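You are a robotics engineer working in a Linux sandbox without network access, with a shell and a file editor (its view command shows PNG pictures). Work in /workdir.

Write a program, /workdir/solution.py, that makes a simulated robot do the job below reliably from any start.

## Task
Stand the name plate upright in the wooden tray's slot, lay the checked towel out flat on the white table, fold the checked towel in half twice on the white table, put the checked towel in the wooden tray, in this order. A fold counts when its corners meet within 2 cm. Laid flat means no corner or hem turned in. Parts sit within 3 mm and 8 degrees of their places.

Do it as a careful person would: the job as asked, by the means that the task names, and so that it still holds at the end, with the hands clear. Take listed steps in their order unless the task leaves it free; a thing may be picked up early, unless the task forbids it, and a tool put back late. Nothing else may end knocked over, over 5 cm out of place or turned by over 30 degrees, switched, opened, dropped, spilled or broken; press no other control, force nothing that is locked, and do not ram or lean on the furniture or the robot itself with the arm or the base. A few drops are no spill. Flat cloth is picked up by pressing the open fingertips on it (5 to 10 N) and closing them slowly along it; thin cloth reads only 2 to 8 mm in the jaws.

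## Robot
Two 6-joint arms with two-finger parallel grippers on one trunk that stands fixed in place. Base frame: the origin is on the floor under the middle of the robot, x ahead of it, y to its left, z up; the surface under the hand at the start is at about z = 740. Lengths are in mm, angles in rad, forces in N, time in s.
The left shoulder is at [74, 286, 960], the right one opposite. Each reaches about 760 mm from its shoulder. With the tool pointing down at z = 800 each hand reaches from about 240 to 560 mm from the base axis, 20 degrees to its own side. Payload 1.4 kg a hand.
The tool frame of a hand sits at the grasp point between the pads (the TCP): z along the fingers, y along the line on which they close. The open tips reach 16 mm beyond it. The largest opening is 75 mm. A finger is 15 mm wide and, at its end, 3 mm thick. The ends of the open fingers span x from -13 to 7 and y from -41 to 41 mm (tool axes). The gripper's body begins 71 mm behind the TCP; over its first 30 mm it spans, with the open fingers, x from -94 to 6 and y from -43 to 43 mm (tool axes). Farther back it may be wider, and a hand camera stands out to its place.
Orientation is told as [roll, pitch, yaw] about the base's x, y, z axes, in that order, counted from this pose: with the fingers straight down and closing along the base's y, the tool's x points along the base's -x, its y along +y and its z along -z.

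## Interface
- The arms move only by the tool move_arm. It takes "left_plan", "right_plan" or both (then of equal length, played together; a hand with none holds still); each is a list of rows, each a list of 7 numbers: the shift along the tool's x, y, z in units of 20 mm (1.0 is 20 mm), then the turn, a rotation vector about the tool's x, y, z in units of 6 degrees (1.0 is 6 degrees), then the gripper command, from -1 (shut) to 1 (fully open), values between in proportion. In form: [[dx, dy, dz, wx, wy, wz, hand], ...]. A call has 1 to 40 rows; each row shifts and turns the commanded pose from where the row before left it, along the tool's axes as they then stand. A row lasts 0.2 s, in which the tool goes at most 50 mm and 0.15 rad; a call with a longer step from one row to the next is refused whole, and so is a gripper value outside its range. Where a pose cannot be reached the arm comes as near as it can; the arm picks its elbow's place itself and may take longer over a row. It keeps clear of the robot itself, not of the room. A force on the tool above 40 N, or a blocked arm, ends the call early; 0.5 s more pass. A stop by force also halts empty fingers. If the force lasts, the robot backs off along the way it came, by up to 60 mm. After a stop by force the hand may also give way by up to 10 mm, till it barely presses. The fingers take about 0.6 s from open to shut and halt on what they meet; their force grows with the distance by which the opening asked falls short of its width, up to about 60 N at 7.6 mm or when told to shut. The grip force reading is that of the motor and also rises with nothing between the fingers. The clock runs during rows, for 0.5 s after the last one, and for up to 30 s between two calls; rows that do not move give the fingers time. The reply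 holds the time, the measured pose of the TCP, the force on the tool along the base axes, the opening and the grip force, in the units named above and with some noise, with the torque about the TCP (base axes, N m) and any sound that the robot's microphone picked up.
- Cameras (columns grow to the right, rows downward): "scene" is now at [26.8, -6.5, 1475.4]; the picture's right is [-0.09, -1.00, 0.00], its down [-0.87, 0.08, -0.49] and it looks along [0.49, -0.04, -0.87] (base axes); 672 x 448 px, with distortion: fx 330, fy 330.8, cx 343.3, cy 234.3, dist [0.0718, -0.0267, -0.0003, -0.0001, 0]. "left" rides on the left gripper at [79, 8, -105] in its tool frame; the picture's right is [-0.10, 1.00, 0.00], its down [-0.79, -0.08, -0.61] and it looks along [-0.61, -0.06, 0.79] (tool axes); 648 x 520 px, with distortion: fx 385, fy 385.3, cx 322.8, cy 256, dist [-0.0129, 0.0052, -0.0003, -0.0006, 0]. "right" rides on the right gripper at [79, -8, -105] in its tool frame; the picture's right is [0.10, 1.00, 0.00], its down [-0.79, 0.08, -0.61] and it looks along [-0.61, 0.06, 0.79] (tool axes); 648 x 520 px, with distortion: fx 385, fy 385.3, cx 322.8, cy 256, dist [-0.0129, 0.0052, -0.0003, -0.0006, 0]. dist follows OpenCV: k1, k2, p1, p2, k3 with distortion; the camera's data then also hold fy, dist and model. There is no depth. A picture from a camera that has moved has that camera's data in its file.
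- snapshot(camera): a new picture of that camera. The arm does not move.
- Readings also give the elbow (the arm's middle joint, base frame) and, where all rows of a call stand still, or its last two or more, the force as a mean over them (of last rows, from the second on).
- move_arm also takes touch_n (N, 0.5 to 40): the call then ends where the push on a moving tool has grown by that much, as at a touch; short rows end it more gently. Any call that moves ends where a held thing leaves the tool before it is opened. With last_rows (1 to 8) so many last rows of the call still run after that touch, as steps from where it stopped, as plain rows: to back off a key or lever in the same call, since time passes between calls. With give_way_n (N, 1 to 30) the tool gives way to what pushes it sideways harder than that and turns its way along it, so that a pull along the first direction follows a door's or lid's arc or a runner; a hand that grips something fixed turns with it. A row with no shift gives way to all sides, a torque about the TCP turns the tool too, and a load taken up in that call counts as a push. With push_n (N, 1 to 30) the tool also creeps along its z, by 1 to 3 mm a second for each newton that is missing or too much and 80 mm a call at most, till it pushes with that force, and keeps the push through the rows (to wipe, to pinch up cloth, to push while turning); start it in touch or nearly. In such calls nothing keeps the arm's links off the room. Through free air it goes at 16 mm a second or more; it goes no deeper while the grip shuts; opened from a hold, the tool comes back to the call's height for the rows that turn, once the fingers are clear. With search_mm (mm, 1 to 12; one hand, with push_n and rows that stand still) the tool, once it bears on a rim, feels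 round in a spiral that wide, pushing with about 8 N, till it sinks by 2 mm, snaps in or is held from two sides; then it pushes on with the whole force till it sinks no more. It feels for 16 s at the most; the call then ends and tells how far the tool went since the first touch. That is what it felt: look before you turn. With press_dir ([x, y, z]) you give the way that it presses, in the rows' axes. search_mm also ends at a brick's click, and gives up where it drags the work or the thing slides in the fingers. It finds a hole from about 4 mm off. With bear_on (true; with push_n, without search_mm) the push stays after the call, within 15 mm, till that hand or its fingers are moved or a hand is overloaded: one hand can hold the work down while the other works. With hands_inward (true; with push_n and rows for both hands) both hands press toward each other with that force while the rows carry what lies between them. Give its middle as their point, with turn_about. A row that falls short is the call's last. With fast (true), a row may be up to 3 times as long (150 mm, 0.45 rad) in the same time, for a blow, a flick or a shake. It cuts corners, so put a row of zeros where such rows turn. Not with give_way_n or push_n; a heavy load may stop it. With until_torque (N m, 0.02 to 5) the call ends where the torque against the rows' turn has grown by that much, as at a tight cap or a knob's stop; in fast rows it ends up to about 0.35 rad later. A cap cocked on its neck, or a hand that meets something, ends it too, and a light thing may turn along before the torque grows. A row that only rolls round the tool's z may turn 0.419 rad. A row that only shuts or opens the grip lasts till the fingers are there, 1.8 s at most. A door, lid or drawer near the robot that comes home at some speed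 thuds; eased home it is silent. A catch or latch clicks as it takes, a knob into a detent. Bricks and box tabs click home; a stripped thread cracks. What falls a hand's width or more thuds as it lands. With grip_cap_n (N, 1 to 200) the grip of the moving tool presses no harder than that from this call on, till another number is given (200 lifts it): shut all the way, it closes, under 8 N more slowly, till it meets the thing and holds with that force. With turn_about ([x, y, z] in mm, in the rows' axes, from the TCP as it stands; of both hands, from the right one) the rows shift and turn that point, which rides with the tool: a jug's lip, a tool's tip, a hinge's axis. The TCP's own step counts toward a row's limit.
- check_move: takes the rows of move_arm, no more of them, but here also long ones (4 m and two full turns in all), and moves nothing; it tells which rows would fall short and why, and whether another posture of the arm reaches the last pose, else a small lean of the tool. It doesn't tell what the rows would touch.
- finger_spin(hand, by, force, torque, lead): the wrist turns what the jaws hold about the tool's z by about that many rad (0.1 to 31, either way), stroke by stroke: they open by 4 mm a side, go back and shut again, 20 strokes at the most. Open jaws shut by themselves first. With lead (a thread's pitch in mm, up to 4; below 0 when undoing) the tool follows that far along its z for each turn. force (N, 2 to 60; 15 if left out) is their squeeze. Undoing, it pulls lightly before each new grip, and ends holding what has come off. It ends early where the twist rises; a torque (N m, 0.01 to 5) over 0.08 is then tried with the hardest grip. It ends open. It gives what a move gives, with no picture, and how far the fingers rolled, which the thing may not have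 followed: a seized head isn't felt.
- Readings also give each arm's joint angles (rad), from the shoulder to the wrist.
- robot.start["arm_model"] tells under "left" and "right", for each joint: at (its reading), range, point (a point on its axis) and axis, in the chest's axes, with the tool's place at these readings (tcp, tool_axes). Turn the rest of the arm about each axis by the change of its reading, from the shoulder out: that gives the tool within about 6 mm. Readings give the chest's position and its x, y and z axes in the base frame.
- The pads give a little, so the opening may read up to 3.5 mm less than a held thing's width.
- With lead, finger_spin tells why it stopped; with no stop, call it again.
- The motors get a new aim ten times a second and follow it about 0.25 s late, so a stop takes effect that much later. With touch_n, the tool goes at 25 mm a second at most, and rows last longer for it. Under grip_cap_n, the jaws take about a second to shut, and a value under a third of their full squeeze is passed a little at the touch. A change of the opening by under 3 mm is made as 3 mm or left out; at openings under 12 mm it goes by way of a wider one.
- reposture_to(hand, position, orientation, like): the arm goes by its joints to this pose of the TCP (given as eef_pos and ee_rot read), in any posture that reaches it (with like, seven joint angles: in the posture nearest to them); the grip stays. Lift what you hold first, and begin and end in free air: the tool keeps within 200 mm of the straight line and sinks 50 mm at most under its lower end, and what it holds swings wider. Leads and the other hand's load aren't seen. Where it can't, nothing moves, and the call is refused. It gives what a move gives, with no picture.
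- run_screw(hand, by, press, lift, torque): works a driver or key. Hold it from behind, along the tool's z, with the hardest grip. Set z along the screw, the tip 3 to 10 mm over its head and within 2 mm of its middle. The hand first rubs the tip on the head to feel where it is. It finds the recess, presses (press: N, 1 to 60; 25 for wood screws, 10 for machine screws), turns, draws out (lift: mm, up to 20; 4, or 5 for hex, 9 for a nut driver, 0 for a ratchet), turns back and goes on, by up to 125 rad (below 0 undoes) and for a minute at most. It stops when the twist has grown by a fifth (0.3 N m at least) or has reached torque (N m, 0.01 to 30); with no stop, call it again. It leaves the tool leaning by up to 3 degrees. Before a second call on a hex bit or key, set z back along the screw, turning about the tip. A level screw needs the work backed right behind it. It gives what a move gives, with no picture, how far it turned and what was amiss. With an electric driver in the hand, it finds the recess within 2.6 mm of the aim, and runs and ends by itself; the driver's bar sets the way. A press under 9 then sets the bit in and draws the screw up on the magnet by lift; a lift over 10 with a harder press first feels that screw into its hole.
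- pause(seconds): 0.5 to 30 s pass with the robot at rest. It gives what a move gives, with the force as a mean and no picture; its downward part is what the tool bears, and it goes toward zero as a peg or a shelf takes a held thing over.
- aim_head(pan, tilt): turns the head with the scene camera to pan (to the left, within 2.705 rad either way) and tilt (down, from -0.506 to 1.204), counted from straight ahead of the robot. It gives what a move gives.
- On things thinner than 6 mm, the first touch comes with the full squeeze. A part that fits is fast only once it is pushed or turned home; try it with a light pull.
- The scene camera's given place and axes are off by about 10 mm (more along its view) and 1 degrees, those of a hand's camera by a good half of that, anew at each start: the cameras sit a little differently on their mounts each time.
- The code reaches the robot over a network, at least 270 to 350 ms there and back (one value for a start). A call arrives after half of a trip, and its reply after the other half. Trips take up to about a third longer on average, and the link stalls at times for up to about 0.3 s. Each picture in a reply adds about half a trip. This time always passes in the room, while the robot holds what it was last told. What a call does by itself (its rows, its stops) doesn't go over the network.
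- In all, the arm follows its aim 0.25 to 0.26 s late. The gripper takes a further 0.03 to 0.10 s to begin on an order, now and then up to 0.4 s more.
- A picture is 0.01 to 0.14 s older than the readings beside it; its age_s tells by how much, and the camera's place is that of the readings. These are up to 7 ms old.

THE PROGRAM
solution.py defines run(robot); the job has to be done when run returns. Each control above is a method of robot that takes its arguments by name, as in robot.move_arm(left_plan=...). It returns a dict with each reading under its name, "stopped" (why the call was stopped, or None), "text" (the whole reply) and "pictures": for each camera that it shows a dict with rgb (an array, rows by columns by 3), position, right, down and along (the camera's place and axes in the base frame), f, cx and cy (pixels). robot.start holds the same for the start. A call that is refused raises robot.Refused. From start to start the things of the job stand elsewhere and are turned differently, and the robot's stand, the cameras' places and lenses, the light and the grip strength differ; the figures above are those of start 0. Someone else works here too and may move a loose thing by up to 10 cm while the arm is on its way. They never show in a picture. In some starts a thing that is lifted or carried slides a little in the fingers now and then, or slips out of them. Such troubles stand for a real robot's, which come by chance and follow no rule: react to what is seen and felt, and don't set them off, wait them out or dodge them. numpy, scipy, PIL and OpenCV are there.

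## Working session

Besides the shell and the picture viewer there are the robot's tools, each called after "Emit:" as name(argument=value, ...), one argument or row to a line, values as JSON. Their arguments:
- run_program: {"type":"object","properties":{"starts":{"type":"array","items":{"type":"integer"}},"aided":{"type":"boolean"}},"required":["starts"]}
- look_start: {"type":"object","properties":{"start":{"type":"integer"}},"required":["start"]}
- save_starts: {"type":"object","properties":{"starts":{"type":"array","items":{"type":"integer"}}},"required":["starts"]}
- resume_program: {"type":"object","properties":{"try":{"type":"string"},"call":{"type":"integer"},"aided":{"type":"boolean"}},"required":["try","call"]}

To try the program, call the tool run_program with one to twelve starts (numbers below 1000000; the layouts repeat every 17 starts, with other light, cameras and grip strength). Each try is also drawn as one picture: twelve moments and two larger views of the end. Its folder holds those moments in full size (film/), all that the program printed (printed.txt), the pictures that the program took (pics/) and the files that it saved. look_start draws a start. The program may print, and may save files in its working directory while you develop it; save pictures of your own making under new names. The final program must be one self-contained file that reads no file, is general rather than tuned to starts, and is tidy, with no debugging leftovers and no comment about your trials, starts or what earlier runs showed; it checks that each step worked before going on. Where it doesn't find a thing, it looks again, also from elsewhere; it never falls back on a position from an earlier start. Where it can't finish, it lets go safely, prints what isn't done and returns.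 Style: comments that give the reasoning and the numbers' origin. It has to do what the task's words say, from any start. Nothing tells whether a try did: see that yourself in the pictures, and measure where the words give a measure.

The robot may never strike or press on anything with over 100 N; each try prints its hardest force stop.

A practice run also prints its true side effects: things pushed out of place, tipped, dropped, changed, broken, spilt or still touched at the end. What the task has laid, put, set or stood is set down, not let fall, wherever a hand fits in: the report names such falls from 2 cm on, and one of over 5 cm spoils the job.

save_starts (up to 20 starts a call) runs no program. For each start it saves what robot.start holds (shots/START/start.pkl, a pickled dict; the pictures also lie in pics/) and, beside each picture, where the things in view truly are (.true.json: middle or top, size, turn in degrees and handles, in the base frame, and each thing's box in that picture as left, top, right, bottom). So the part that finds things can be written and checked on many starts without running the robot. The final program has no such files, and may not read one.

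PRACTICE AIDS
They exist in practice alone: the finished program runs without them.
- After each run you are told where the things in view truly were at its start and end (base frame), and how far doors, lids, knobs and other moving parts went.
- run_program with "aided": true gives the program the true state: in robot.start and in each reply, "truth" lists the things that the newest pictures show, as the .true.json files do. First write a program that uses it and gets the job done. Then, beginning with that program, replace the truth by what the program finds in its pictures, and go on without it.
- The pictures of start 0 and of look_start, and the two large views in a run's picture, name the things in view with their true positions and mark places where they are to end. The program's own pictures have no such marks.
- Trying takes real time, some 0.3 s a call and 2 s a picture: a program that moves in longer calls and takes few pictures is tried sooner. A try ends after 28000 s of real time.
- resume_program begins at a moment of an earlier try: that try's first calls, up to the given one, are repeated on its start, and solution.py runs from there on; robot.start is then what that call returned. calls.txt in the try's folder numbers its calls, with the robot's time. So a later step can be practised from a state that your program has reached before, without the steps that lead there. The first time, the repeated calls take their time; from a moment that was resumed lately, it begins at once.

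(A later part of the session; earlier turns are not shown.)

```bash
cd /workdir; cat src/n_main.py src/dev.py exp_all.py tools/build.sh; for s in 69 70 72 74 75 76 79 81 82 83 94; do echo "== $s"; awk '/packet1/{c++} c>=1' runs/151_start$s/log.txt | grep "  end\|MISS\|packet2\|STOP\|Lost\| off " | sed 's/ z \[[^]]*\]//; s/FOLD//; s/  */ /g' | cut -c1-190; done
```

```text
# ---------------------------------------------------------------- the job

STEPS = ("stand the name plate in the tray's slot", "lay the towel out flat", "fold it once", "fold it again", "put it in the tray")


def run(robot):
    station, folding = Station(robot), None
    try:
        station.survey()
        PlateWork(station).run()
        folding = Folding(station)
        station.feel_table()
        folding.run()
        print("Done: the name plate stands in the slot, and the towel lies in the tray, folded twice.")
    except Exception as trouble:        # whatever it was, the hands must not be left holding or pressing
        done = 0 if folding is None else 1 + folding.folds + (folding.folds > 0)
        print(f"Not done: {', '.join(STEPS[done:])} ({trouble!r}).")
        try:
            if folding is not None:
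                folding.put_down()
            station.park()
        except (Lost, robot.Refused):
            station.body.jaws(HANDS, 1.0)


# ---- development aids
import time as _time, pickle as _pickle
np.set_printoptions(precision=1, suppress=True, linewidth=220)
rad = np.radians
import builtins as _b
say = _b.print
if __name__ == '<run_path>':
    def print(*a, **k):
        with open('log.txt', 'a') as f: _b.print(*a, **k, file=f)


class Spy:
    def __init__(self, robot, verbose=True):
        self._r = robot; self.start = robot.start; self.Refused = robot.Refused; self.n = 0; self.truth = robot.start.get('truth'); self.v = verbose
        self.log = []
        self.last = robot.start

    def __getattr__(self, name):
        f = getattr(self._r, name)
        def call(**k):
            t0 = _time.time()
            r = f(**k); self.n += 1
            if r.get('truth'): self.truth = r['truth']
            if 'left_eef_pos' in r: self.last = r
            if name != 'snapshot' and r.get('stopped') and 'touch_n' not in k and not self.v: print('#%d STOPPED %s' % (self.n, r['stopped'][:100]), [np.round(r[h + '_wrist_force']) for h in HANDS])
            if V.get('trace') and name == 'move_arm' and self.thing('checked towel'):
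                print('#%d' % self.n, ' '.join('%d,%d,%d' % (c[0], c[1], c[2] - 741) for c in self.thing('checked towel')['own_corners']), '|', ' '.join('%d,%d,%d w%.1f' % (*r[h + '_eef_pos'], r[h + '_grip_width']) for h in HANDS))
            if name == 'snapshot':
                rec = dict(pic=r['pictures'][k['camera']], truth=r.get('truth'), cam=k['camera'], state={a: b for a, b in self.last.items() if a not in ('pictures', 'text', 'truth', 'arm_model')})
                rec['pic'] = dict(rec['pic']); rec['png'] = cv2.imencode('.png', rec['pic'].pop('rgb')[:, :, ::-1])[1].tobytes()
                _pickle.dump(rec, open('s%03d_%s.pkl' % (self.n, k['camera']), 'wb'))
                if self.v: print('#%d snap %s' % (self.n, k['camera']))
            elif name == 'move_arm' and self.v:
                s = ''
                for h in HANDS:
                    if h + '_plan' in k:
                        s += ' %s n%d p%s r%s F%s w%.1f g%.0f' % (h[0], len(k[h + '_plan']), np.array(r[h + '_eef_pos']), np.degrees(r[h + '_ee_rot']), np.array(r[h + '_wrist_force']), r[h + '_grip_width'], r[h + '_grip_force'])
                extra = [l for l in r['text'].split('\n') if not l.startswith(('stopped', 'time', 'left_', 'right_', 'left joints', 'right joints', 'chest', 'head'))]
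                print('#%d t%.1f%s %s %s real %.1f' % (self.n, r['time'], s, (r['stopped'] or '')[:90], extra or '', _time.time() - t0))
            return r
        return call

    def thing(self, name):
        for t in self.truth or []:
            if t['name'] == name: return t


def dev_pinch(body, h, pose):
    t = body.robot.thing('checked towel'); p = pose[0] + TIP * pose[1][:, 2]
    d = np.linalg.norm(np.array(t['own_corners'])[:, :2] - p[:2], axis=1) if t else np.zeros(1)
    print('#%d %s %d,%d y%d w%.1f c%d d%.0f' % (body.robot.n, h[0], p[0], p[1], np.degrees(wrap(heading(pose[1][:, 1]) - np.pi / 2)), body.width(h), d.argmin(), d.min()))


def dev_state(body, sheets):
    t = body.robot.thing('checked towel'); s = sheets[0] if sheets else None
    print('#%d t%.0f open %s' % (body.robot.n, body.now['time'], t and '%s(%s)' % (t['lies_open'], ','.join('%d' % (c[2] - 741) for c in t['own_corners']))), [len(x.members) for x in sheets[:3]],
          s and '%s faults %d slack %.0f' % (' '.join('%.2f' % c.flaw for c in s.corners), s.faults().sum(), s.slack()))
    if body.now['time'] > LIMIT: raise Trouble('time')


def dev_fold(body, frame, seen, sheet):
    t = body.robot.thing('checked towel'); c = np.array(t['own_corners']) if t else np.zeros((4, 3))
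    print('#%d t%.0f FOLD' % (body.robot.n, body.now['time']), frame[:2].round(), np.degrees(frame[2]).round(), seen.round(), sheet, 'true',
          ' '.join('%d,%d,%d' % (*into(frame, q), q[2] - 741) for q in c), 'z', t and [int(q[2] - 741) for q in t['corners']], t and int(t['top_z'] - 741), 'gaps', [int(norm(c[a] - c[b])) for a, b in ((0, 1), (2, 3), (0, 3), (1, 2), (0, 2), (1, 3))])


LIMIT = 1e9


def resumed(robot, cal):
    r = Spy(robot, False); s = Station.__new__(Station); b = s.body = Body.__new__(Body); s.robot = b.robot = r
    b.now = r.pause(seconds=0.5); A = np.array
    b.arm = {h: Arm(ARM_MODEL[h], A(b.now["chest position"], float)) for h in HANDS}
    for h in HANDS: b.arm[h].error = A(cal['error'][h])
    b.grip = {h: 1.0 if b.width(h) > 60 else opening(b.width(h)) if b.width(h) > 8 else -1.0 for h in HANDS}
    b.told = {h: b.reading(h) for h in HANDS}
    b.mount = {c: A(m) for c, m in cal['mount'].items()}; b.seat = {h: (A(p), A(R)) for h, (p, R) in cal['seat'].items()}
    s.tray, s.table, s.near = A(cal['tray']), tuple(A(cal['table'])), 'right'
    save_cal(s)
    return r, s


def save_cal(s):
    _pickle.dump((s.tray, s.body.mount, {h: s.body.arm[h].error for h in HANDS}, s.table), open('cal.pkl', 'wb'))


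def blame(e):
    import traceback
    print(type(e).__name__, ' '.join('%s:%d' % (x.name, x.lineno) for x in traceback.extract_tb(e.__traceback__)[1:]), e)


ARM_MODEL = {'left': {'at': [0.77405, 0.30491, 0.0, 1.56032, 1.27357, 1.57446, 0.77004], 'range': [[-2.58309, 3.01942], [-1.53589, 2.05949], [0.0, 0.0], [0.03491, 3.05433], [-1.53589, 1.53589], [0.03491, 3.10669], [-2.05949, 2.05949]], 'point': [[60.0, 300.0, -40.9], [74.3, 286.0, 0.0], [74.3, 286.0, 0.0], [131.0, 230.6, 251.8], [311.1, 54.5, 238.1], [339.5, 26.8, 164.2], [311.4, 54.4, 128.8]], 'axis': [[0.0, 0.0, -1.0], [0.6991, 0.715, 0.0], [0.0, 0.0, 0.0], [0.6991, 0.715, 0.0], [0.6991, 0.715, 0.0], [0.715, -0.6991, 0.0028], [-0.0046, -0.0007, 1.0]], 'slides': [False, False, False, False, False, False, False], 'tcp': [268.0, 54.7, -2.4], 'tool_axes': [[-1.0, 0.004, -0.0046], [0.004, 1.0, 0.0007], [0.0046, 0.0007, -1.0]]}, 'right': {'at': [0.46565, 0.14364, 0.0, 1.60727, 1.38876, 1.56661, 0.46408], 'range': [[-2.58309, 3.01942], [-1.53589, 2.05949], [0.0, 0.0], [0.03491, 3.05433], [-1.53589, 1.53589], [0.03491, 3.10669], [-2.05949, 2.05949]], 'point': [[60.0, -300.0, -40.9], [77.9, -291.0, 0.0], [77.9, -291.0, 0.0], [111.6, -274.0, 261.3], [336.6, -161.0, 276.4], [372.0, -143.2, 202.5], [336.7, -160.8, 167.1]], 'axis': [[0.0, 0.0, 1.0], [-0.4491, 0.8935, 0.0], [0.0, 0.0, 0.0], [-0.4491, 0.8935, 0.0], [-0.4491, 0.8935, 0.0], [-0.8935, -0.4491, -0.0021], [0.0, 0.0046, -1.0]], 'slides': [False, False, False, False, False, False, False], 'tcp': [292.7, -160.2, 36.1], 'tool_axes': [[-1.0, -0.0016, 0.0], [-0.0016, 1.0, 0.0046], [0.0, 0.0046, -1.0]]}}


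V = {}


def dev_look(body, frame):
    body.look('scene'); dev_fold(body, frame, vec(0, 0), None)


def dev_see(body, camera, frame, tag):
    if V.get('see'):
        if isinstance(frame, End): frame = np.r_[frame.corner[:2], heading(frame.length)]
        body.look(camera); dev_fold(body, frame, np.r_[into(frame, body.tip('right')), body.width('left') * 10, body.width('right') * 10], tag)


_run = run
def run(robot):
    r=Spy(robot,False); feel=Station.feel_table
    def feel_and_save(s):
        print('#%d t%.0f PLATE'%(r.n,s.body.now['time'])); feel(s); save_cal(s)
    Station.feel_table=feel_and_save
    _run(r)
    L=open('log.txt').read().split('\n')
    say(r.last['time'], [l[:150] for l in L if 'one:' in l], [l[l.find('gaps'):] for l in L if 'FOLD' in l][-1:])
LIMIT=560
V=dict(restarts=0,see=1,once=2,end=660)
#!/bin/bash
cd /workdir; cat src/[a-y]_*.py src/dev.py ${1:-exp.py} > solution.py; python -m py_compile solution.py
== 69
 end [-2.8 -2.1] [ 2.8 15.6 -0.5]
 MISS [-17.4 13.1] 96.64414158807655
#242 t527 [337. 205.] 100.0 [-54. 21. 0. 150.] off true -13,-2,4 -16,0,1 -7,-11,3 -8,-16,0 19 gaps [5, 5, 15, 15, 10, 19]
#245 t534 [432. 98.] 98.0 [213. 180.] packet2 true 105,75,4 101,79,1 111,67,3 110,62,0 19 gaps [5, 5, 15, 15, 10, 19]
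#252 t554 [433. 99.] 16.0 [214. 178.] packet2 true 110,82,3 108,85,0 117,73,3 115,69,0 19 gaps [4, 5, 15, 15, 11, 18]
#258 t569 [422. 70.] -1.0 [215. 178.] packet2 true 108,83,4 106,86,0 116,74,3 115,69,0 19 gaps [5, 5, 15, 15, 11, 18]
== 70
#196 STOPPED stopped in row 11 (right hand): the force on the tool passed its limit at 40 N (the readings are fro [array([-0., -0., -0.]), array([0., 0., 0.])]
 end [-2.9 -1.1] [ 4.5 -2.8 1.5]
 MISS [-13.5 3.3] 101.07434356970793
#240 t534 [357. 193.] 103.0 [-55. 28. 0. 148.] off true 0,25,7 -7,33,4 8,34,3 6,30,1 41 gaps [10, 4, 10, 15, 12, 14]
#242 t540 [444. 131.] 121.0 [215. 171.] packet2 true 105,67,7 101,76,4 116,72,3 113,69,1 41 gaps [10, 4, 10, 15, 12, 14]
#249 t560 [399. 86.] 34.0 [220. 173.] packet2 true 99,77,7 94,86,4 110,83,3 107,79,1 40 gaps [10, 5, 9, 16, 13, 14]
#256 t577 [406. 56.] -3.0 [224. 172.] packet2 true 96,78,7 92,86,4 108,82,3 104,79,1 40 gaps [9, 5, 10, 16, 13, 14]
#273 STOPPED stopped in row 12 (right hand): the force on the tool passed its limit at 40 N (the readings are fro [array([0., 0., 0.]), array([ 0., -1., -1.])]
== 72
#235 STOPPED stopped in row 9 (right hand): the force on the tool passed its limit at 40 N (the readings are from [array([ 0., -1., 0.]), array([-1., 0., 0.])]
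 end [ 1.1 -6.3] [ 3.6 -0.9 0.8]
 MISS [-6.8 -1. ] 97.98689002847908
#276 t568 [355. 198.] 100.0 [-43. 23. 0. 153.] off true 6,-6,8 3,3,4 11,1,3 8,-1,0 21 gaps [10, 5, 9, 8, 10, 7]
#279 t575 [445. 106.] 101.0 [220. 165.] packet2 true 113,63,8 111,73,4 119,71,3 115,68,0 21 gaps [10, 5, 9, 8, 10, 7]
#287 t596 [406. 95.] 21.0 [218. 167.] packet2 true 111,82,8 109,91,4 117,89,4 113,86,0 21 gaps [10, 6, 9, 8, 10, 7]
#293 t610 [405. 74.] 6.0 [220. 167.] packet2 true 110,83,8 108,92,4 116,90,3 112,88,0 21 gaps [10, 4, 9, 8, 9, 7]
#299 t625 [405. 65.] 0.0 [219. 167.] packet2 true 108,84,8 106,93,4 114,91,3 111,88,0 21 gaps [10, 5, 9, 8, 10, 8]
== 74
 end [-4.8 -2.9] [-0.2 12.5 -2.6]
 MISS [-3.5 -9.9] 97.16248862507227
#242 t518 [332. 188.] 103.0 [-60. 7. 0. 154.] off true -6,-11,6 -12,-2,4 -6,-4,3 -10,-6,0 19 gaps [11, 5, 8, 7, 7, 6]
#244 t524 [440. 100.] 104.0 [215. 163.] packet2 true 105,70,6 99,80,4 106,77,3 101,75,0 19 gaps [11, 5, 8, 7, 7, 6]
#251 t545 [421. 90.] 12.0 [217. 168.] packet2 true 105,74,6 100,83,4 107,80,3 102,79,0 19 gaps [10, 6, 8, 8, 6, 6]
#257 t560 [411. 68.] -0.0 [215. 168.] packet2 true 105,76,5 101,84,3 108,81,3 103,79,0 19 gaps [9, 6, 6, 7, 6, 6]
== 75
 end [ 0.3 -2.2] [ 7.2 0.4 -0.1]
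 MISS [-14.8 -6.1] 98.23328885267523
#286 t618 [340. 197.] 103.0 [-54. 15. 0. 154.] off true -4,19,9 -14,24,11 8,24,2 2,23,0 19 gaps [11, 5, 12, 24, 15, 20]
#288 t624 [420. 117.] 107.0 [221. 166.] packet2 true 96,73,9 86,79,11 109,78,2 103,77,0 19 gaps [11, 5, 12, 24, 15, 20]
#296 t645 [417. 102.] 32.0 [221. 168.] packet2 true 92,73,10 82,78,11 104,77,2 99,77,0 19 gaps [11, 4, 13, 23, 15, 20]
#303 t662 [418. 84.] 16.0 [221. 169.] packet2 true 93,72,10 83,77,12 105,77,2 101,77,0 19 gaps [11, 4, 13, 24, 15, 21]
== 76
 end [-0.1 -3. ] [-3.6 16.1 -4.1]
#209 STOPPED stopped in row 19 (right hand): the force on the tool passed its limit at 40 N (the readings are fro [array([1., 0., 0.]), array([-1., 0., 2.])]
Lost second_fold:2236 take_end:2272 take_edge:2075 
 end [0.1 5.6] [-3.7 10.2 -3.8]
 MISS [-16.1 2.2] 96.31427975125317
#282 t616 [344. 171.] 103.0 [-64. 12. 0. 155.] off true -2,2,7 -10,13,1 4,-7,2 -2,-10,0 21 gaps [14, 7, 14, 25, 13, 24]
#284 t622 [437. 75.] 97.0 [217. 177.] packet2 true 103,82,7 94,92,1 111,73,2 105,70,0 21 gaps [14, 7, 14, 25, 13, 24]
#291 t642 [414. 57.] -7.0 [216. 177.] packet2 true 98,79,7 90,89,1 106,70,2 100,67,0 21 gaps [14, 7, 13, 25, 13, 24]
#298 t659 [409. 60.] -1.0 [221. 176.] packet2 true 98,80,5 91,88,1 108,69,2 102,66,0 20 gaps [10, 7, 15, 24, 15, 24]
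== 79
#209 STOPPED stopped in row 10 (right hand): the force on the tool passed its limit at 40 N (the readings are fro [array([-0., -0., -1.]), array([1., 0., 0.])]
 end [-5.4 -2.7] [2.2 3.2 0.9]
 MISS [-14.9 0.8] 98.667794249104
#252 t545 [333. 200.] 101.0 [-59. 16. 0. 153.] off true -6,9,8 -11,18,3 9,7,3 6,1,1 20 gaps [11, 6, 16, 24, 16, 24]
#254 t551 [422. 108.] 103.0 [219. 176.] packet2 true 104,75,8 99,84,3 120,72,3 117,66,1 20 gaps [11, 6, 16, 24, 16, 24]
#260 t570 [406. 50.] -9.0 [220. 176.] packet2 true 93,84,8 88,93,3 108,82,3 105,77,1 20 gaps [11, 6, 15, 22, 15, 23]
#266 t585 [404. 55.] -1.0 [219. 176.] packet2 true 93,84,8 89,93,3 108,82,3 105,77,1 20 gaps [11, 6, 16, 22, 16, 23]
#272 STOPPED stopped in row 7 (right hand): the force on the tool passed its limit at 40 N (the readings are from [array([-1., 0., 0.]), array([1., 1., 0.])]
== 81
#278 STOPPED stopped in row 9 (right hand): the force on the tool passed its limit at 40 N (the readings are from [array([-0., -0., 1.]), array([-0., -0., 0.])]
 end [ 5.2 -5.3] [-0.7 3.2 1.2]
 MISS [ -3.2 -11.9] 95.84257972517048
#321 t738 [318. 181.] 103.0 [-59. 20. 0. 148.] off true -5,-12,1 -2,-23,0 -5,-8,2 -40,7,7 25 gaps [11, 37, 40, 15, 4, 49]
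== 82
 end [-4.1 -1.1] [ 3.8 -1.4 -0.1]
 MISS [-8.3 -5. ] 98.43679742842671
#237 t526 [347. 186.] 103.0 [-55. 22. 0. 154.] off true 2,1,4 -1,8,0 -1,-4,2 -5,-6,0 21 gaps [9, 4, 12, 13, 7, 16]
#239 t532 [449. 95.] 104.0 [216. 176.] packet2 true 115,78,4 110,85,0 110,72,2 106,70,0 21 gaps [9, 4, 12, 13, 7, 16]
#246 t552 [438. 97.] 22.0 [220. 179.] packet2 true 108,84,4 103,91,0 103,77,2 99,76,0 21 gaps [9, 4, 11, 14, 8, 15]
#252 t568 [431. 76.] 6.0 [219. 177.] packet2 true 106,85,4 102,93,0 102,78,2 98,77,0 21 gaps [9, 4, 12, 14, 7, 16]
#258 t584 [432. 70.] 3.0 [219. 177.] packet2 true 105,85,4 102,93,0 102,79,2 98,78,0 21 gaps [9, 4, 11, 14, 7, 15]
#264 STOPPED stopped in row 7 (right hand): the force on the tool passed its limit at 40 N (the readings are from [array([-0., 1., 0.]), array([-0., 1., -1.])]
== 83
 end [-3.9 -2.9] [ 5.2 5.2 -1. ]
 MISS [-10. -2.3] 98.81798213357399
#236 t500 [333. 189.] 103.0 [-56. 17. 0. 153.] off true 0,4,6 -4,13,0 7,2,2 4,-1,0 20 gaps [12, 5, 9, 16, 8, 17]
#238 t506 [431. 103.] 104.0 [217. 174.] packet2 true 108,77,6 104,86,0 115,75,2 112,71,0 20 gaps [12, 5, 9, 16, 8, 17]
#245 t526 [404. 98.] 22.0 [213. 173.] packet2 true 103,81,6 97,90,0 109,79,3 106,75,0 20 gaps [11, 5, 9, 16, 7, 17]
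#251 t541 [403. 64.] -1.0 [214. 175.] packet2 true 102,81,5 97,89,0 109,77,3 106,73,0 20 gaps [10, 5, 10, 16, 8, 17]
== 94
 end [ 0.7 -3.1] [ 4.5 -3.3 -1.5]
 MISS [-12.7 -16.3] 106.50520094441868
#308 t677 [332. 188.] 102.0 [-64. 29. 0. 149.] off true -6,2,6 -12,13,6 3,0,3 -2,-5,0 20 gaps [13, 9, 10, 21, 10, 22]
```

```bash
cd /workdir; for r in 150 151; do echo "#### $r"; for d in runs/${r}_start*; do echo "== $d"; grep -m1 "packet1" $d/log.txt | sed 's/ z \[[^]]*\]//; s/FOLD//; s/  */ /g' | cut -c1-150;  awk '/packet1/{c++} c>=1' $d/log.txt | grep "before\|MISS\| low \| off \|stowed" | sed 's/ z \[[^]]*\]//; s/FOLD//; s/  */ /g' | cut -c1-150; done; done
```

```text
#### 150
== runs/150_start34
#180 t368 [456. 60.] 89.0 [435. 164.] packet1 true -213,75,0 -211,85,1 222,92,3 217,89,0 17 gaps [10, 6, 431, 434, 436, 429]
#232 t490 [345. 158.] 102.0 [-35. -42. 20. 29.] before true -2,-26,27 -12,-16,32 8,-4,3 2,-6,0 38 gaps [15, 6, 34, 37, 34, 36]
 MISS [ -3. -12.5] 93.39330241534651
#235 t493 [332. 158.] 102.0 [-25. -42. 20. 29.] low true 6,-27,26 -2,-16,31 8,-11,2 3,-13,0 34 gaps [15, 5, 29, 31, 28, 31]
#245 t511 [332. 158.] 102.0 [-56. 2. 0. 148.] off true 4,-13,9 -2,-3,3 6,-7,4 1,-9,0 19 gaps [14, 6, 10, 9, 8, 7]
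#247 t516 [ 465. -430.] -1.0 [0. 0.] stowed? true -129,594,9 -138,584,3 -136,594,4 -133,590,0 19 gaps [14, 6, 10, 9, 8, 7]
#255 t537 [ 465. -430.] -1.0 [0. 0.] stowed? true -23,638,7 -34,644,3 -24,646,3 -28,641,0 18 gaps [13, 7, 9, 10, 9, 7]
#261 t552 [ 465. -430.] -1.0 [0. 0.] stowed? true 31,580,7 25,590,3 34,587,3 29,584,0 17 gaps [12, 6, 8, 9, 7, 7]
#295 t628 [ 465. -430.] -2.0 [6920. 0.] stowed? true 74,90,13 75,90,9 88,87,9 85,88,6 26 gaps [4, 4, 12, 12, 14, 9]
== runs/150_start36
#178 t382 [452. 62.] 91.0 [436. 163.] packet1 true -215,79,0 -216,85,2 218,88,2 211,85,0 14 gaps [6, 8, 427, 435, 434, 428]
#233 t511 [353. 162.] 101.0 [-30. -35. 24. 24.] before true -5,-26,22 -13,-10,30 6,3,2 0,1,0 37 gaps [19, 6, 35, 37, 38, 35]
 MISS [-2.9 19.3] 90.22408792123345
#236 t513 [371. 169.] 101.0 [-18. -33. 24. 24.] low true 7,-21,23 0,-6,31 14,13,2 7,12,0 36 gaps [18, 7, 40, 38, 41, 37]
#246 t532 [371. 169.] 101.0 [-53. 9. 0. 147.] off true 11,-10,9 5,5,7 13,19,3 6,16,0 23 gaps [17, 7, 29, 16, 30, 13]
#249 t539 [ 470. -426.] -1.0 [0. 0.] stowed? true -96,607,9 -111,597,7 -126,602,3 -122,596,0 23 gaps [17, 7, 29, 16, 30, 13]
#256 t558 [ 470. -426.] -1.0 [0. 0.] stowed? true 12,571,9 -5,601,6 -5,617,3 -10,611,0 31 gaps [34, 7, 47, 16, 49, 13]
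== runs/150_start37
#173 t368 [449. 61.] 90.0 [438. 166.] packet1 true -213,74,0 -214,79,1 220,81,3 214,79,0 11 gaps [5, 7, 428, 435, 434, 429]
#228 t499 [350. 159.] 102.0 [-27. -34. 22. 24.] before true -3,-21,28 -9,-13,31 8,-3,3 3,-5,0 34 gaps [10, 6, 32, 35, 33, 34]
 MISS [ -1.9 -10.7] 93.91284393072705
#231 t502 [339. 159.] 102.0 [-17. -35. 22. 24.] low true 7,-21,27 0,-14,30 14,-4,3 9,-7,0 30 gaps [9, 7, 30, 32, 30, 32]
#241 t520 [339. 159.] 102.0 [-49. 11. 0. 154.] off true 6,-4,10 0,1,9 14,7,4 9,2,0 16 gaps [9, 7, 12, 16, 15, 13]
#244 t527 [ 414. -422.] -0.0 [0. 0.] stowed? true -75,587,10 -80,579,9 -88,592,4 -83,588,0 16 gaps [9, 7, 12, 16, 15, 13]
#251 t547 [ 414. -422.] -0.0 [0. 0.] stowed? true 22,622,9 13,625,9 22,636,4 20,630,0 16 gaps [9, 7, 12, 15, 14, 12]
#257 t563 [ 414. -422.] -0.0 [0. 0.] stowed? true 85,561,9 80,568,9 94,571,4 88,569,0 16 gaps [8, 7, 12, 15, 14, 12]
#290 t641 [ 414. -422.] -0.0 [6664. 0.] stowed? true 97,65,16 98,66,15 112,68,10 108,67,6 22 gaps [1, 5, 15, 15, 16, 13]
== runs/150_start38
#183 t367 [448. 101.] 91.0 [436. 167.] packet1 true -212,67,0 -213,74,2 224,84,3 221,80,0 27 gaps [7, 5, 434, 438, 437, 435]
== runs/150_start41
#203 t421 [445. 107.] 90.0 [436. 166.] packet1 true -219,80,0 -207,72,1 215,81,6 210,78,0 14 gaps [14, 8, 430, 423, 435, 418]
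#258 t546 [350. 196.] 99.0 [-30. -32. 25. 25.] before true -9,-7,33 -29,-15,23 -32,7,6 -36,4,0 34 gaps [23, 7, 43, 28, 38, 30]
 MISS [-8.3 -6. ] 94.27262460087702
#261 t549 [343. 204.] 99.0 [-20. -32. 25. 25.] low true 0,-6,28 -20,-15,20 -33,7,6 -37,3,0 30 gaps [23, 7, 47, 29, 42, 32]
#271 t567 [343. 204.] 99.0 [-41. 11. 0. 155.] off true 0,5,0 -18,-6,4 -34,8,3 -37,4,0 21 gaps [21, 5, 36, 21, 34, 21]
#274 t574 [ 561. -245.] -5.0 [0. 0.] stowed? true -258,427,0 -243,412,4 -254,393,3 -249,391,0 21 gaps [21, 5, 36, 21, 34, 21]
#280 t592 [ 561. -245.] -5.0 [0. 0.] stowed? true -47,354,0 -67,345,4 -80,362,2 -83,358,0 19 gaps [22, 6, 36, 21, 33, 20]
#287 t608 [ 561. -245.] -5.0 [0. 0.] stowed? true -52,392,0 -69,378,4 -85,391,2 -88,387,0 19 gaps [22, 5, 36, 20, 33, 20]
#320 t681 [ 561. -245.] -5.0 [8496. 0.] stowed? true 88,73,12 77,59,11 62,71,8 58,69,6 38 gaps [17, 4, 30, 19, 26, 22]
== runs/150_start42
#181 t383 [449. 67.] 89.0 [436. 164.] packet1 true -226,82,0 -223,87,1 211,82,3 206,79,0 12 gaps [5, 6, 433, 435, 438, 430]
== runs/150_start43
#178 t366 [450. 62.] 91.0 [435. 165.] packet1 true -217,76,0 -215,84,1 219,88,3 211,87,0 15 gaps [8, 8, 429, 435, 437, 427]
#232 t493 [353. 144.] 104.0 [-34. -34. 24. 27.] before true 6,-25,25 -4,-10,31 9,2,3 4,0,0 35 gaps [19, 5, 35, 33, 35, 33]
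 MISS [ 3.4 -11.4] 95.26553400725645
#235 t496 [343. 138.] 104.0 [-23. -34. 24. 27.] low true 16,-25,24 6,-9,30 14,0,3 11,-1,0 34 gaps [20, 5, 34, 30, 33, 31]
#245 t514 [343. 138.] 104.0 [-55. 11. 0. 146.] off true 18,-14,8 9,0,5 13,3,3 9,1,0 20 gaps [17, 5, 20, 5, 19, 5]
#247 t519 [ 516. -377.] -1.0 [0. 0.] stowed? true -169,534,8 -182,522,5 -186,525,3 -183,522,0 20 gaps [17, 5, 20, 5, 19, 5]
#254 t539 [ 516. -377.] -1.0 [0. 0.] stowed? true -42,541,8 -51,551,5 -50,555,3 -52,552,0 20 gaps [13, 4, 16, 4, 16, 5]
#261 t556 [ 516. -377.] -1.0 [0. 0.] stowed? true -11,505,8 -16,517,5 -13,521,3 -17,519,0 19 gaps [13, 5, 17, 5, 16, 5]
#292 t628 [ 516. -377.] -1.0 [7212. 0.] stowed? true 90,69,14 95,70,11 98,73,9 95,73,6 23 gaps [5, 4, 10, 4, 10, 5]
== runs/150_start44
== runs/150_start45
#194 t388 [453. 103.] 89.0 [429. 163.] packet1 true -218,71,0 -215,82,0 218,87,3 215,84,0 19 gaps [11, 5, 435, 434, 438, 431]
== runs/150_start47
#185 t366 [457. 99.] 88.0 [436. 165.] packet1 true -216,72,0 -214,80,2 221,87,3 215,83,0 16 gaps [8, 7, 432, 436, 438, 430]
#235 t485 [358. 172.] 102.0 [-39. -37. 50. 27.] before true -12,-26,26 -22,-14,30 -5,-9,4 -10,-12,0 30 gaps [16, 6, 29, 31, 28, 32]
 MISS [-5. -1.8] 96.91885678810861
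#238 t487 [355. 177.] 102.0 [-30. -37. 50. 27.] low true -2,-25,25 -13,-15,30 0,-8,4 -5,-11,0 30 gaps [16, 6, 29, 29, 27, 31]
#248 t505 [355. 177.] 102.0 [-60. 8. 0. 147.] off true -2,-11,8 -9,-1,4 -2,-2,4 -7,-5,0 22 gaps [12, 6, 11, 7, 10, 5]
#250 t511 [ 476. -271.] -2.0 [0. 0.] stowed? true -125,443,8 -133,434,4 -134,441,4 -130,437,0 22 gaps [12, 6, 11, 7, 10, 5]
#256 t529 [ 476. -271.] -2.0 [0. 0.] stowed? true 18,450,9 11,456,4 17,458,4 14,454,0 22 gaps [11, 6, 10, 6, 9, 5]
#262 t544 [ 476. -271.] -2.0 [0. 0.] stowed? true 26,414,10 21,421,4 27,421,4 24,418,0 22 gaps [10, 6, 10, 6, 9, 5]
#295 t616 [ 476. -271.] -2.0 [5936. 0.] stowed? true 89,72,13 93,72,10 99,72,9 95,71,6 39 gaps [5, 5, 9, 6, 10, 4]
== runs/150_start50
#175 t367 [447. 54.] 90.0 [437. 166.] packet1 true -210,62,0 -207,71,1 226,79,3 220,77,0 17 gaps [9, 7, 431, 434, 437, 428]
#225 t487 [344. 160.] 104.0 [-28. -25. 38. 29.] before true 6,-29,25 -2,-18,29 8,-5,3 1,-6,0 36 gaps [14, 7, 34, 31, 32, 31]
 MISS [ 3.8 -9.1] 95.91829508040065
#228 t490 [336. 154.] 104.0 [-17. -25. 38. 29.] low true 16,-29,24 7,-18,27 12,-9,3 7,-11,0 33 gaps [14, 6, 31, 26, 29, 27]
#238 t508 [336. 154.] 104.0 [-50. 22. 0. 154.] off true 14,-18,8 10,-10,5 13,-7,3 6,-8,0 18 gaps [9, 7, 14, 4, 11, 6]
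#240 t514 [ 452. -424.] -1.0 [0. 0.] stowed? true -114,594,8 -119,588,5 -123,590,3 -120,584,0 18 gaps [9, 7, 14, 4, 11, 6]
#247 t534 [ 452. -424.] -1.0 [0. 0.] stowed? true 23,606,7 16,610,5 17,615,3 12,611,0 18 gaps [8, 7, 13, 5, 11, 6]
#253 t549 [ 452. -424.] -1.0 [0. 0.] stowed? true 56,567,7 52,574,5 53,577,3 47,576,0 18 gaps [8, 6, 13, 4, 10, 6]
#284 t622 [ 450. -423.] -2.0 [7032. 0.] stowed? true 91,66,12 97,66,10 100,73,9 96,73,6 35 gaps [6, 5, 10, 7, 11, 8]
== runs/150_start56
#190 t412 [451. 65.] 88.0 [436. 166.] packet1 true -221,79,0 -218,85,1 216,86,3 210,82,0 14 gaps [6, 7, 432, 435, 438, 429]
#241 t536 [338. 162.] 101.0 [-37. -40. 40. 28.] before true -11,-18,29 -20,-10,31 0,-2,3 -5,-5,0 31 gaps [11, 7, 32, 35, 32, 34]
 MISS [-7.8 -3.4] 98.10356308607294
#244 t538 [334. 169.] 101.0 [-28. -41. 40. 28.] low true -3,-20,28 -11,-12,31 3,-1,3 -1,-4,0 31 gaps [11, 7, 32, 33, 32, 33]
#254 t557 [334. 169.] 101.0 [-58. 6. 0. 150.] off true -2,-8,7 -9,0,4 4,2,3 -1,0,0 26 gaps [10, 7, 10, 14, 13, 9]
#256 t562 [ 473. -422.] -0.0 [0. 0.] stowed? true -132,589,7 -138,581,4 -144,594,3 -140,589,0 26 gaps [10, 7, 10, 14, 13, 9]
#263 t582 [ 473. -422.] 0.0 [0. 0.] stowed? true 34,553,7 32,562,4 45,566,3 40,563,0 24 gaps [9, 6, 13, 13, 17, 9]
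#296 t658 [ 473. -422.] 0.0 [7952. 0.] stowed? true 93,60,12 92,63,10 105,66,10 100,66,6 39 gaps [3, 6, 11, 13, 13, 9]
#### 151
== runs/151_start69
#180 t389 [459. 55.] 88.0 [437. 164.] packet1 true -218,72,0 -216,74,2 217,77,3 216,72,0 12 gaps [3, 5, 435, 434, 436, 433]
#229 t506 [327. 185.] 100.0 [-37. -25. 51. 25.] before true -28,-16,32 -35,-10,32 -6,-24,3 -7,-28,0 32 gaps [8, 5, 40, 43, 37, 46]
 MISS [-17.4 13.1] 96.64414158807655
#232 t509 [337. 205.] 100.0 [-26. -26. 51. 25.] low true -18,-18,31 -25,-12,32 -6,-19,3 -6,-24,0 32 gaps [9, 5, 33, 35, 30, 38]
#242 t527 [337. 205.] 100.0 [-54. 21. 0. 150.] off true -13,-2,4 -16,0,1 -7,-11,3 -8,-16,0 19 gaps [5, 5, 15, 15, 10, 19]
#245 t534 [ 559. -414.] -0.0 [0. 0.] stowed? true -219,605,4 -222,601,1 -211,612,3 -206,612,0 19 gaps [5, 5, 15, 15, 10, 19]
#252 t554 [ 559. -414.] -0.0 [0. 0.] stowed? true -43,622,3 -46,624,0 -34,615,3 -34,610,0 19 gaps [4, 5, 15, 15, 11, 18]
#258 t569 [ 559. -414.] -0.0 [0. 0.] stowed? true -26,564,4 -28,567,0 -19,555,3 -20,550,0 19 gaps [5, 5, 15, 15, 11, 18]
#291 t643 [ 558. -413.] -0.0 [9556. 0.] stowed? true 97,61,7 100,59,6 108,45,9 105,45,6 21 gaps [3, 4, 17, 16, 19, 14]
== runs/151_start70
#177 t388 [446. 62.] 90.0 [435. 161.] packet1 true -214,75,0 -213,78,2 221,84,3 217,82,0 10 gaps [3, 5, 432, 435, 436, 431]
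#227 t512 [357. 179.] 103.0 [-37. -21. 41. 30.] before true -6,-10,23 -14,-2,26 9,0,4 4,-1,1 34 gaps [11, 5, 26, 32, 26, 31]
 MISS [-13.5 3.3] 101.07434356970793
#230 t514 [357. 193.] 103.0 [-27. -22. 41. 30.] low true 3,-10,22 -4,-2,25 17,1,3 13,-1,1 33 gaps [12, 5, 25, 31, 26, 30]
#240 t534 [357. 193.] 103.0 [-55. 28. 0. 148.] off true 0,25,7 -7,33,4 8,34,3 6,30,1 41 gaps [10, 4, 10, 15, 12, 14]
#242 t540 [ 464. -427.] -1.0 [0. 0.] stowed? true -139,611,7 -145,603,4 -149,618,3 -145,617,1 41 gaps [10, 4, 10, 15, 12, 14]
#249 t560 [ 464. -427.] -1.0 [0. 0.] stowed? true -33,631,7 -42,636,4 -27,642,3 -28,637,1 40 gaps [10, 5, 9, 16, 13, 14]
#256 t577 [ 464. -427.] -1.0 [0. 0.] stowed? true 34,557,7 30,565,4 46,561,3 42,558,1 40 gaps [9, 5, 10, 16, 13, 14]
#288 t654 [ 464. -427.] -1.0 [7620. 0.] stowed? true 87,79,10 89,78,9 105,71,9 102,71,6 25 gaps [2, 4, 16, 16, 18, 14]
== runs/151_start72
#215 t430 [447. 95.] 90.0 [437. 166.] packet1 true -211,61,0 -207,75,0 227,81,3 224,79,0 16 gaps [14, 4, 436, 435, 439, 432]
#263 t548 [357. 191.] 100.0 [-33. -22. 34. 31.] before true -3,-18,26 -13,-5,32 7,0,3 4,-3,0 32 gaps [17, 5, 30, 36, 30, 36]
 MISS [-6.8 -1. ] 97.98689002847908
#266 t550 [355. 198.] 100.0 [-25. -22. 34. 31.] low true 5,-18,26 -4,-5,31 11,0,3 7,-3,0 31 gaps [17, 5, 30, 32, 29, 33]
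#276 t568 [355. 198.] 100.0 [-43. 23. 0. 153.] off true 6,-6,8 3,3,4 11,1,3 8,-1,0 21 gaps [10, 5, 9, 8, 10, 7]
#279 t575 [ 459. -277.] -1.0 [0. 0.] stowed? true -107,480,8 -116,476,4 -115,484,3 -112,481,0 21 gaps [10, 5, 9, 8, 10, 7]
#287 t596 [ 459. -277.] -1.0 [0. 0.] stowed? true 12,488,8 7,496,4 15,497,4 13,493,0 21 gaps [10, 6, 9, 8, 10, 7]
#293 t610 [ 459. -277.] -1.0 [0. 0.] stowed? true 37,446,8 34,455,4 42,453,3 39,451,0 21 gaps [10, 4, 9, 8, 9, 7]
#299 t625 [ 458. -277.] -1.0 [0. 0.] stowed? true 46,428,8 44,437,4 52,435,3 49,432,0 21 gaps [10, 5, 9, 8, 10, 8]
== runs/151_start74
#178 t370 [457. 61.] 87.0 [437. 165.] packet1 true -219,73,0 -218,82,1 216,82,4 210,81,0 14 gaps [9, 7, 430, 435, 436, 429]
#229 t497 [343. 187.] 103.0 [-38. -40. 36. 29.] before true -13,-27,26 -22,-15,30 -7,-12,4 -11,-13,0 33 gaps [15, 6, 29, 30, 27, 32]
 MISS [-3.5 -9.9] 97.16248862507227
#232 t500 [332. 188.] 103.0 [-28. -40. 36. 29.] low true -3,-27,25 -12,-16,30 -2,-12,3 -8,-13,0 32 gaps [15, 6, 29, 29, 26, 30]
#242 t518 [332. 188.] 103.0 [-60. 7. 0. 154.] off true -6,-11,6 -12,-2,4 -6,-4,3 -10,-6,0 19 gaps [11, 5, 8, 7, 7, 6]
#244 t524 [ 468. -370.] 0.0 [0. 0.] stowed? true -123,553,6 -131,545,4 -130,552,3 -127,548,0 19 gaps [11, 5, 8, 7, 7, 6]
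#251 t545 [ 468. -370.] 0.0 [0. 0.] stowed? true 41,554,6 34,562,4 42,560,3 37,558,0 19 gaps [10, 6, 8, 8, 6, 6]
#257 t560 [ 468. -370.] -0.0 [0. 0.] stowed? true 47,514,5 43,522,3 50,519,3 45,517,0 19 gaps [9, 6, 6, 7, 6, 6]
#290 t635 [ 467. -369.] -0.0 [7016. 0.] stowed? true 74,71,11 77,72,9 90,68,9 87,68,6 26 gaps [3, 4, 14, 13, 16, 11]
== runs/151_start75
#221 t474 [444. 105.] 91.0 [436. 165.] packet1 true -221,78,0 -202,69,1 214,80,3 209,80,0 9 gaps [21, 5, 431, 417, 436, 412]
#273 t597 [349. 184.] 103.0 [-32. -32. 37. 28.] before true -10,-6,29 -23,0,31 5,5,2 0,5,0 31 gaps [14, 5, 33, 41, 33, 39]
 MISS [-14.8 -6.1] 98.23328885267523
#276 t600 [340. 197.] 103.0 [-22. -32. 37. 28.] low true 0,-6,28 -12,0,30 12,6,2 8,6,0 30 gaps [14, 4, 32, 38, 31, 37]
#286 t618 [340. 197.] 103.0 [-54. 15. 0. 154.] off true -4,19,9 -14,24,11 8,24,2 2,23,0 19 gaps [11, 5, 12, 24, 15, 20]
#288 t624 [ 571. -268.] 0.0 [0. 0.] stowed? true -247,457,9 -250,446,11 -255,468,2 -253,463,0 19 gaps [11, 5, 12, 24, 15, 20]
#296 t645 [ 571. -268.] 0.0 [0. 0.] stowed? true -113,480,10 -124,480,11 -105,490,2 -109,488,0 19 gaps [11, 4, 13, 23, 15, 20]
#303 t662 [ 571. -268.] 0.0 [0. 0.] stowed? true -82,448,10 -93,450,12 -72,456,2 -76,455,0 19 gaps [11, 4, 13, 24, 15, 21]
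== runs/151_start76
#180 t388 [449. 66.] 88.0 [436. 164.] packet1 true -220,79,0 -219,88,1 214,86,2 206,83,0 15 gaps [9, 8, 427, 434, 435, 426]
#269 t594 [345. 155.] 103.0 [-44. -35. 25. 29.] before true -16,-5,31 -24,1,33 4,-9,3 -2,-11,0 41 gaps [11, 7, 34, 43, 35, 42]
 MISS [-16.1 2.2] 96.31427975125317
#272 t597 [344. 171.] 103.0 [-33. -34. 25. 29.] low true -5,-4,30 -13,2,32 3,-8,2 -3,-10,0 36 gaps [11, 7, 30, 36, 29, 36]
#282 t616 [344. 171.] 103.0 [-64. 12. 0. 155.] off true -2,2,7 -10,13,1 4,-7,2 -2,-10,0 21 gaps [14, 7, 14, 25, 13, 24]
#284 t622 [ 524. -470.] 0.0 [0. 0.] stowed? true -179,638,7 -188,628,1 -171,647,2 -167,641,0 21 gaps [14, 7, 14, 25, 13, 24]
#291 t642 [ 526. -470.] 0.0 [0. 0.] stowed? true -1,592,7 -8,603,1 5,582,2 -1,580,0 21 gaps [14, 7, 13, 25, 13, 24]
#298 t659 [ 524. -470.] 0.0 [0. 0.] stowed? true -13,608,5 -19,616,1 -3,597,2 -9,594,0 20 gaps [10, 7, 15, 24, 15, 24]
== runs/151_start78
== runs/151_start79
#189 t400 [451. 99.] 91.0 [433. 165.] packet1 true -212,70,0 -212,81,2 222,87,3 220,80,1 15 gaps [11, 7, 433, 435, 435, 433]
#239 t524 [335. 185.] 101.0 [-35. -27. 38. 29.] before true -13,-10,27 -22,-2,30 5,-3,3 1,-8,1 34 gaps [12, 6, 30, 38, 31, 38]
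 MISS [-14.9 0.8] 98.667794249104
#242 t527 [333. 200.] 101.0 [-27. -27. 38. 29.] low true -4,-11,26 -12,-2,29 13,-3,4 10,-9,1 32 gaps [12, 7, 29, 36, 29, 36]
#252 t545 [333. 200.] 101.0 [-59. 16. 0. 153.] off true -6,9,8 -11,18,3 9,7,3 6,1,1 20 gaps [11, 6, 16, 24, 16, 24]
#254 t551 [ 415. -277.] -1.0 [0. 0.] stowed? true -97,467,8 -105,460,3 -98,483,3 -92,482,1 20 gaps [11, 6, 16, 24, 16, 24]
#260 t570 [ 414. -277.] -1.0 [0. 0.] stowed? true 91,397,8 87,407,3 105,394,3 101,388,1 20 gaps [11, 6, 15, 22, 15, 23]
#266 t585 [ 415. -277.] -1.0 [0. 0.] stowed? true 78,417,8 73,426,3 93,414,3 90,409,1 20 gaps [11, 6, 16, 22, 16, 23]
#298 t656 [ 414. -277.] -1.0 [6280. 0.] stowed? true 87,76,11 87,77,7 109,62,9 105,61,7 38 gaps [4, 4, 23, 25, 25, 23]
== runs/151_start81
#258 t593 [452. 90.] 92.0 [431. 171.] packet1 true 220,73,0 223,61,0 -209,76,0 -172,83,0 22 gaps [11, 36, 393, 433, 429, 397]
#308 t717 [330. 180.] 103.0 [-41. -26. 44. 28.] before true -4,-15,0 -2,-26,1 -15,-16,26 -54,-4,33 33 gaps [11, 41, 60, 29, 28, 65]
 MISS [ -3.2 -11.9] 95.84257972517048
#311 t720 [318. 181.] 103.0 [-30. -26. 44. 28.] low true -4,-14,0 -1,-25,0 -3,-17,25 -44,-5,33 33 gaps [11, 42, 52, 26, 25, 57]
#321 t738 [318. 181.] 103.0 [-59. 20. 0. 148.] off true -5,-12,1 -2,-23,0 -5,-8,2 -40,7,7 25 gaps [11, 37, 40, 15, 4, 49]
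== runs/151_start82
#174 t380 [452. 59.] 91.0 [437. 164.] packet1 true -214,77,0 -214,78,2 220,83,3 216,82,0 7 gaps [2, 5, 431, 435, 435, 431]
#224 t505 [354. 179.] 103.0 [-35. -26. 35. 24.] before true -5,-13,34 -13,-5,37 5,0,3 0,-1,0 37 gaps [12, 5, 36, 39, 35, 39]
 MISS [-8.3 -5. ] 98.43679742842671
#227 t507 [347. 186.] 103.0 [-26. -25. 35. 24.] low true 2,-10,32 -5,-2,34 -1,-4,3 -5,-6,0 34 gaps [11, 5, 33, 31, 30, 34]
#237 t526 [347. 186.] 103.0 [-55. 22. 0. 154.] off true 2,1,4 -1,8,0 -1,-4,2 -5,-6,0 21 gaps [9, 4, 12, 13, 7, 16]
#239 t532 [ 566. -328.] -1.0 [0. 0.] stowed? true -227,512,4 -233,506,0 -220,509,2 -217,506,0 21 gaps [9, 4, 12, 13, 7, 16]
#246 t552 [ 565. -328.] -1.0 [0. 0.] stowed? true -65,542,4 -72,547,0 -67,534,2 -70,532,0 21 gaps [9, 4, 11, 14, 8, 15]
#252 t568 [ 565. -328.] -1.0 [0. 0.] stowed? true -43,499,4 -48,506,0 -46,492,2 -50,490,0 21 gaps [9, 4, 12, 14, 7, 16]
#258 t584 [ 565. -328.] -1.0 [0. 0.] stowed? true -39,488,4 -43,495,0 -42,481,2 -46,480,0 21 gaps [9, 4, 11, 14, 7, 15]
#292 t660 [ 565. -328.] -1.0 [9744. 0.] stowed? true 92,89,8 95,88,6 98,71,9 94,72,6 22 gaps [3, 5, 17, 17, 19, 16]
== runs/151_start83
#174 t360 [450. 60.] 90.0 [436. 165.] packet1 true -217,76,0 -215,84,1 220,86,3 217,81,0 15 gaps [8, 6, 435, 436, 438, 433]
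#223 t479 [338. 180.] 103.0 [-35. -29. 38. 27.] before true -9,-10,28 -20,0,32 3,-1,3 0,-5,0 32 gaps [15, 6, 30, 37, 29, 38]
 MISS [-10. -2.3] 98.81798213357399
#226 t482 [333. 189.] 103.0 [-25. -29. 38. 27.] low true 0,-9,26 -10,1,30 7,0,3 4,-5,0 30 gaps [15, 6, 26, 32, 26, 34]
#236 t500 [333. 189.] 103.0 [-56. 17. 0. 153.] off true 0,4,6 -4,13,0 7,2,2 4,-1,0 20 gaps [12, 5, 9, 16, 8, 17]
#238 t506 [ 469. -324.] -1.0 [0. 0.] stowed? true -145,511,6 -153,504,0 -145,518,2 -140,516,0 20 gaps [12, 5, 9, 16, 8, 17]
#245 t526 [ 469. -325.] -0.0 [0. 0.] stowed? true -4,537,6 -12,543,0 2,537,3 1,532,0 20 gaps [11, 5, 9, 16, 7, 17]
#251 t541 [ 469. -324.] -1.0 [0. 0.] stowed? true 33,467,5 28,475,0 40,463,3 37,459,0 20 gaps [10, 5, 10, 16, 8, 17]
#282 t612 [ 469. -324.] -1.0 [8236. 0.] stowed? true 84,78,8 87,77,6 98,64,9 95,63,6 23 gaps [3, 4, 18, 17, 19, 16]
== runs/151_start94
#244 t532 [444. 61.] 90.0 [434. 167.] packet1 true -215,67,1 -213,78,0 219,87,2 213,80,0 20 gaps [11, 9, 429, 433, 435, 427]
#295 t656 [350. 179.] 102.0 [-32. -9. 31. 28.] before true -8,-1,26 -12,9,31 9,2,2 2,-3,0 35 gaps [13, 8, 28, 37, 29, 36]
 MISS [-12.7 -16.3] 106.50520094441868
#298 t658 [332. 188.] 102.0 [-33. -16. 31. 28.] low true -8,-8,24 -14,2,29 2,1,2 -3,-4,0 33 gaps [13, 8, 24, 31, 26, 31]
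#308 t677 [332. 188.] 102.0 [-64. 29. 0. 149.] off true -6,2,6 -12,13,6 3,0,3 -2,-5,0 20 gaps [13, 9, 10, 21, 10, 22]
```

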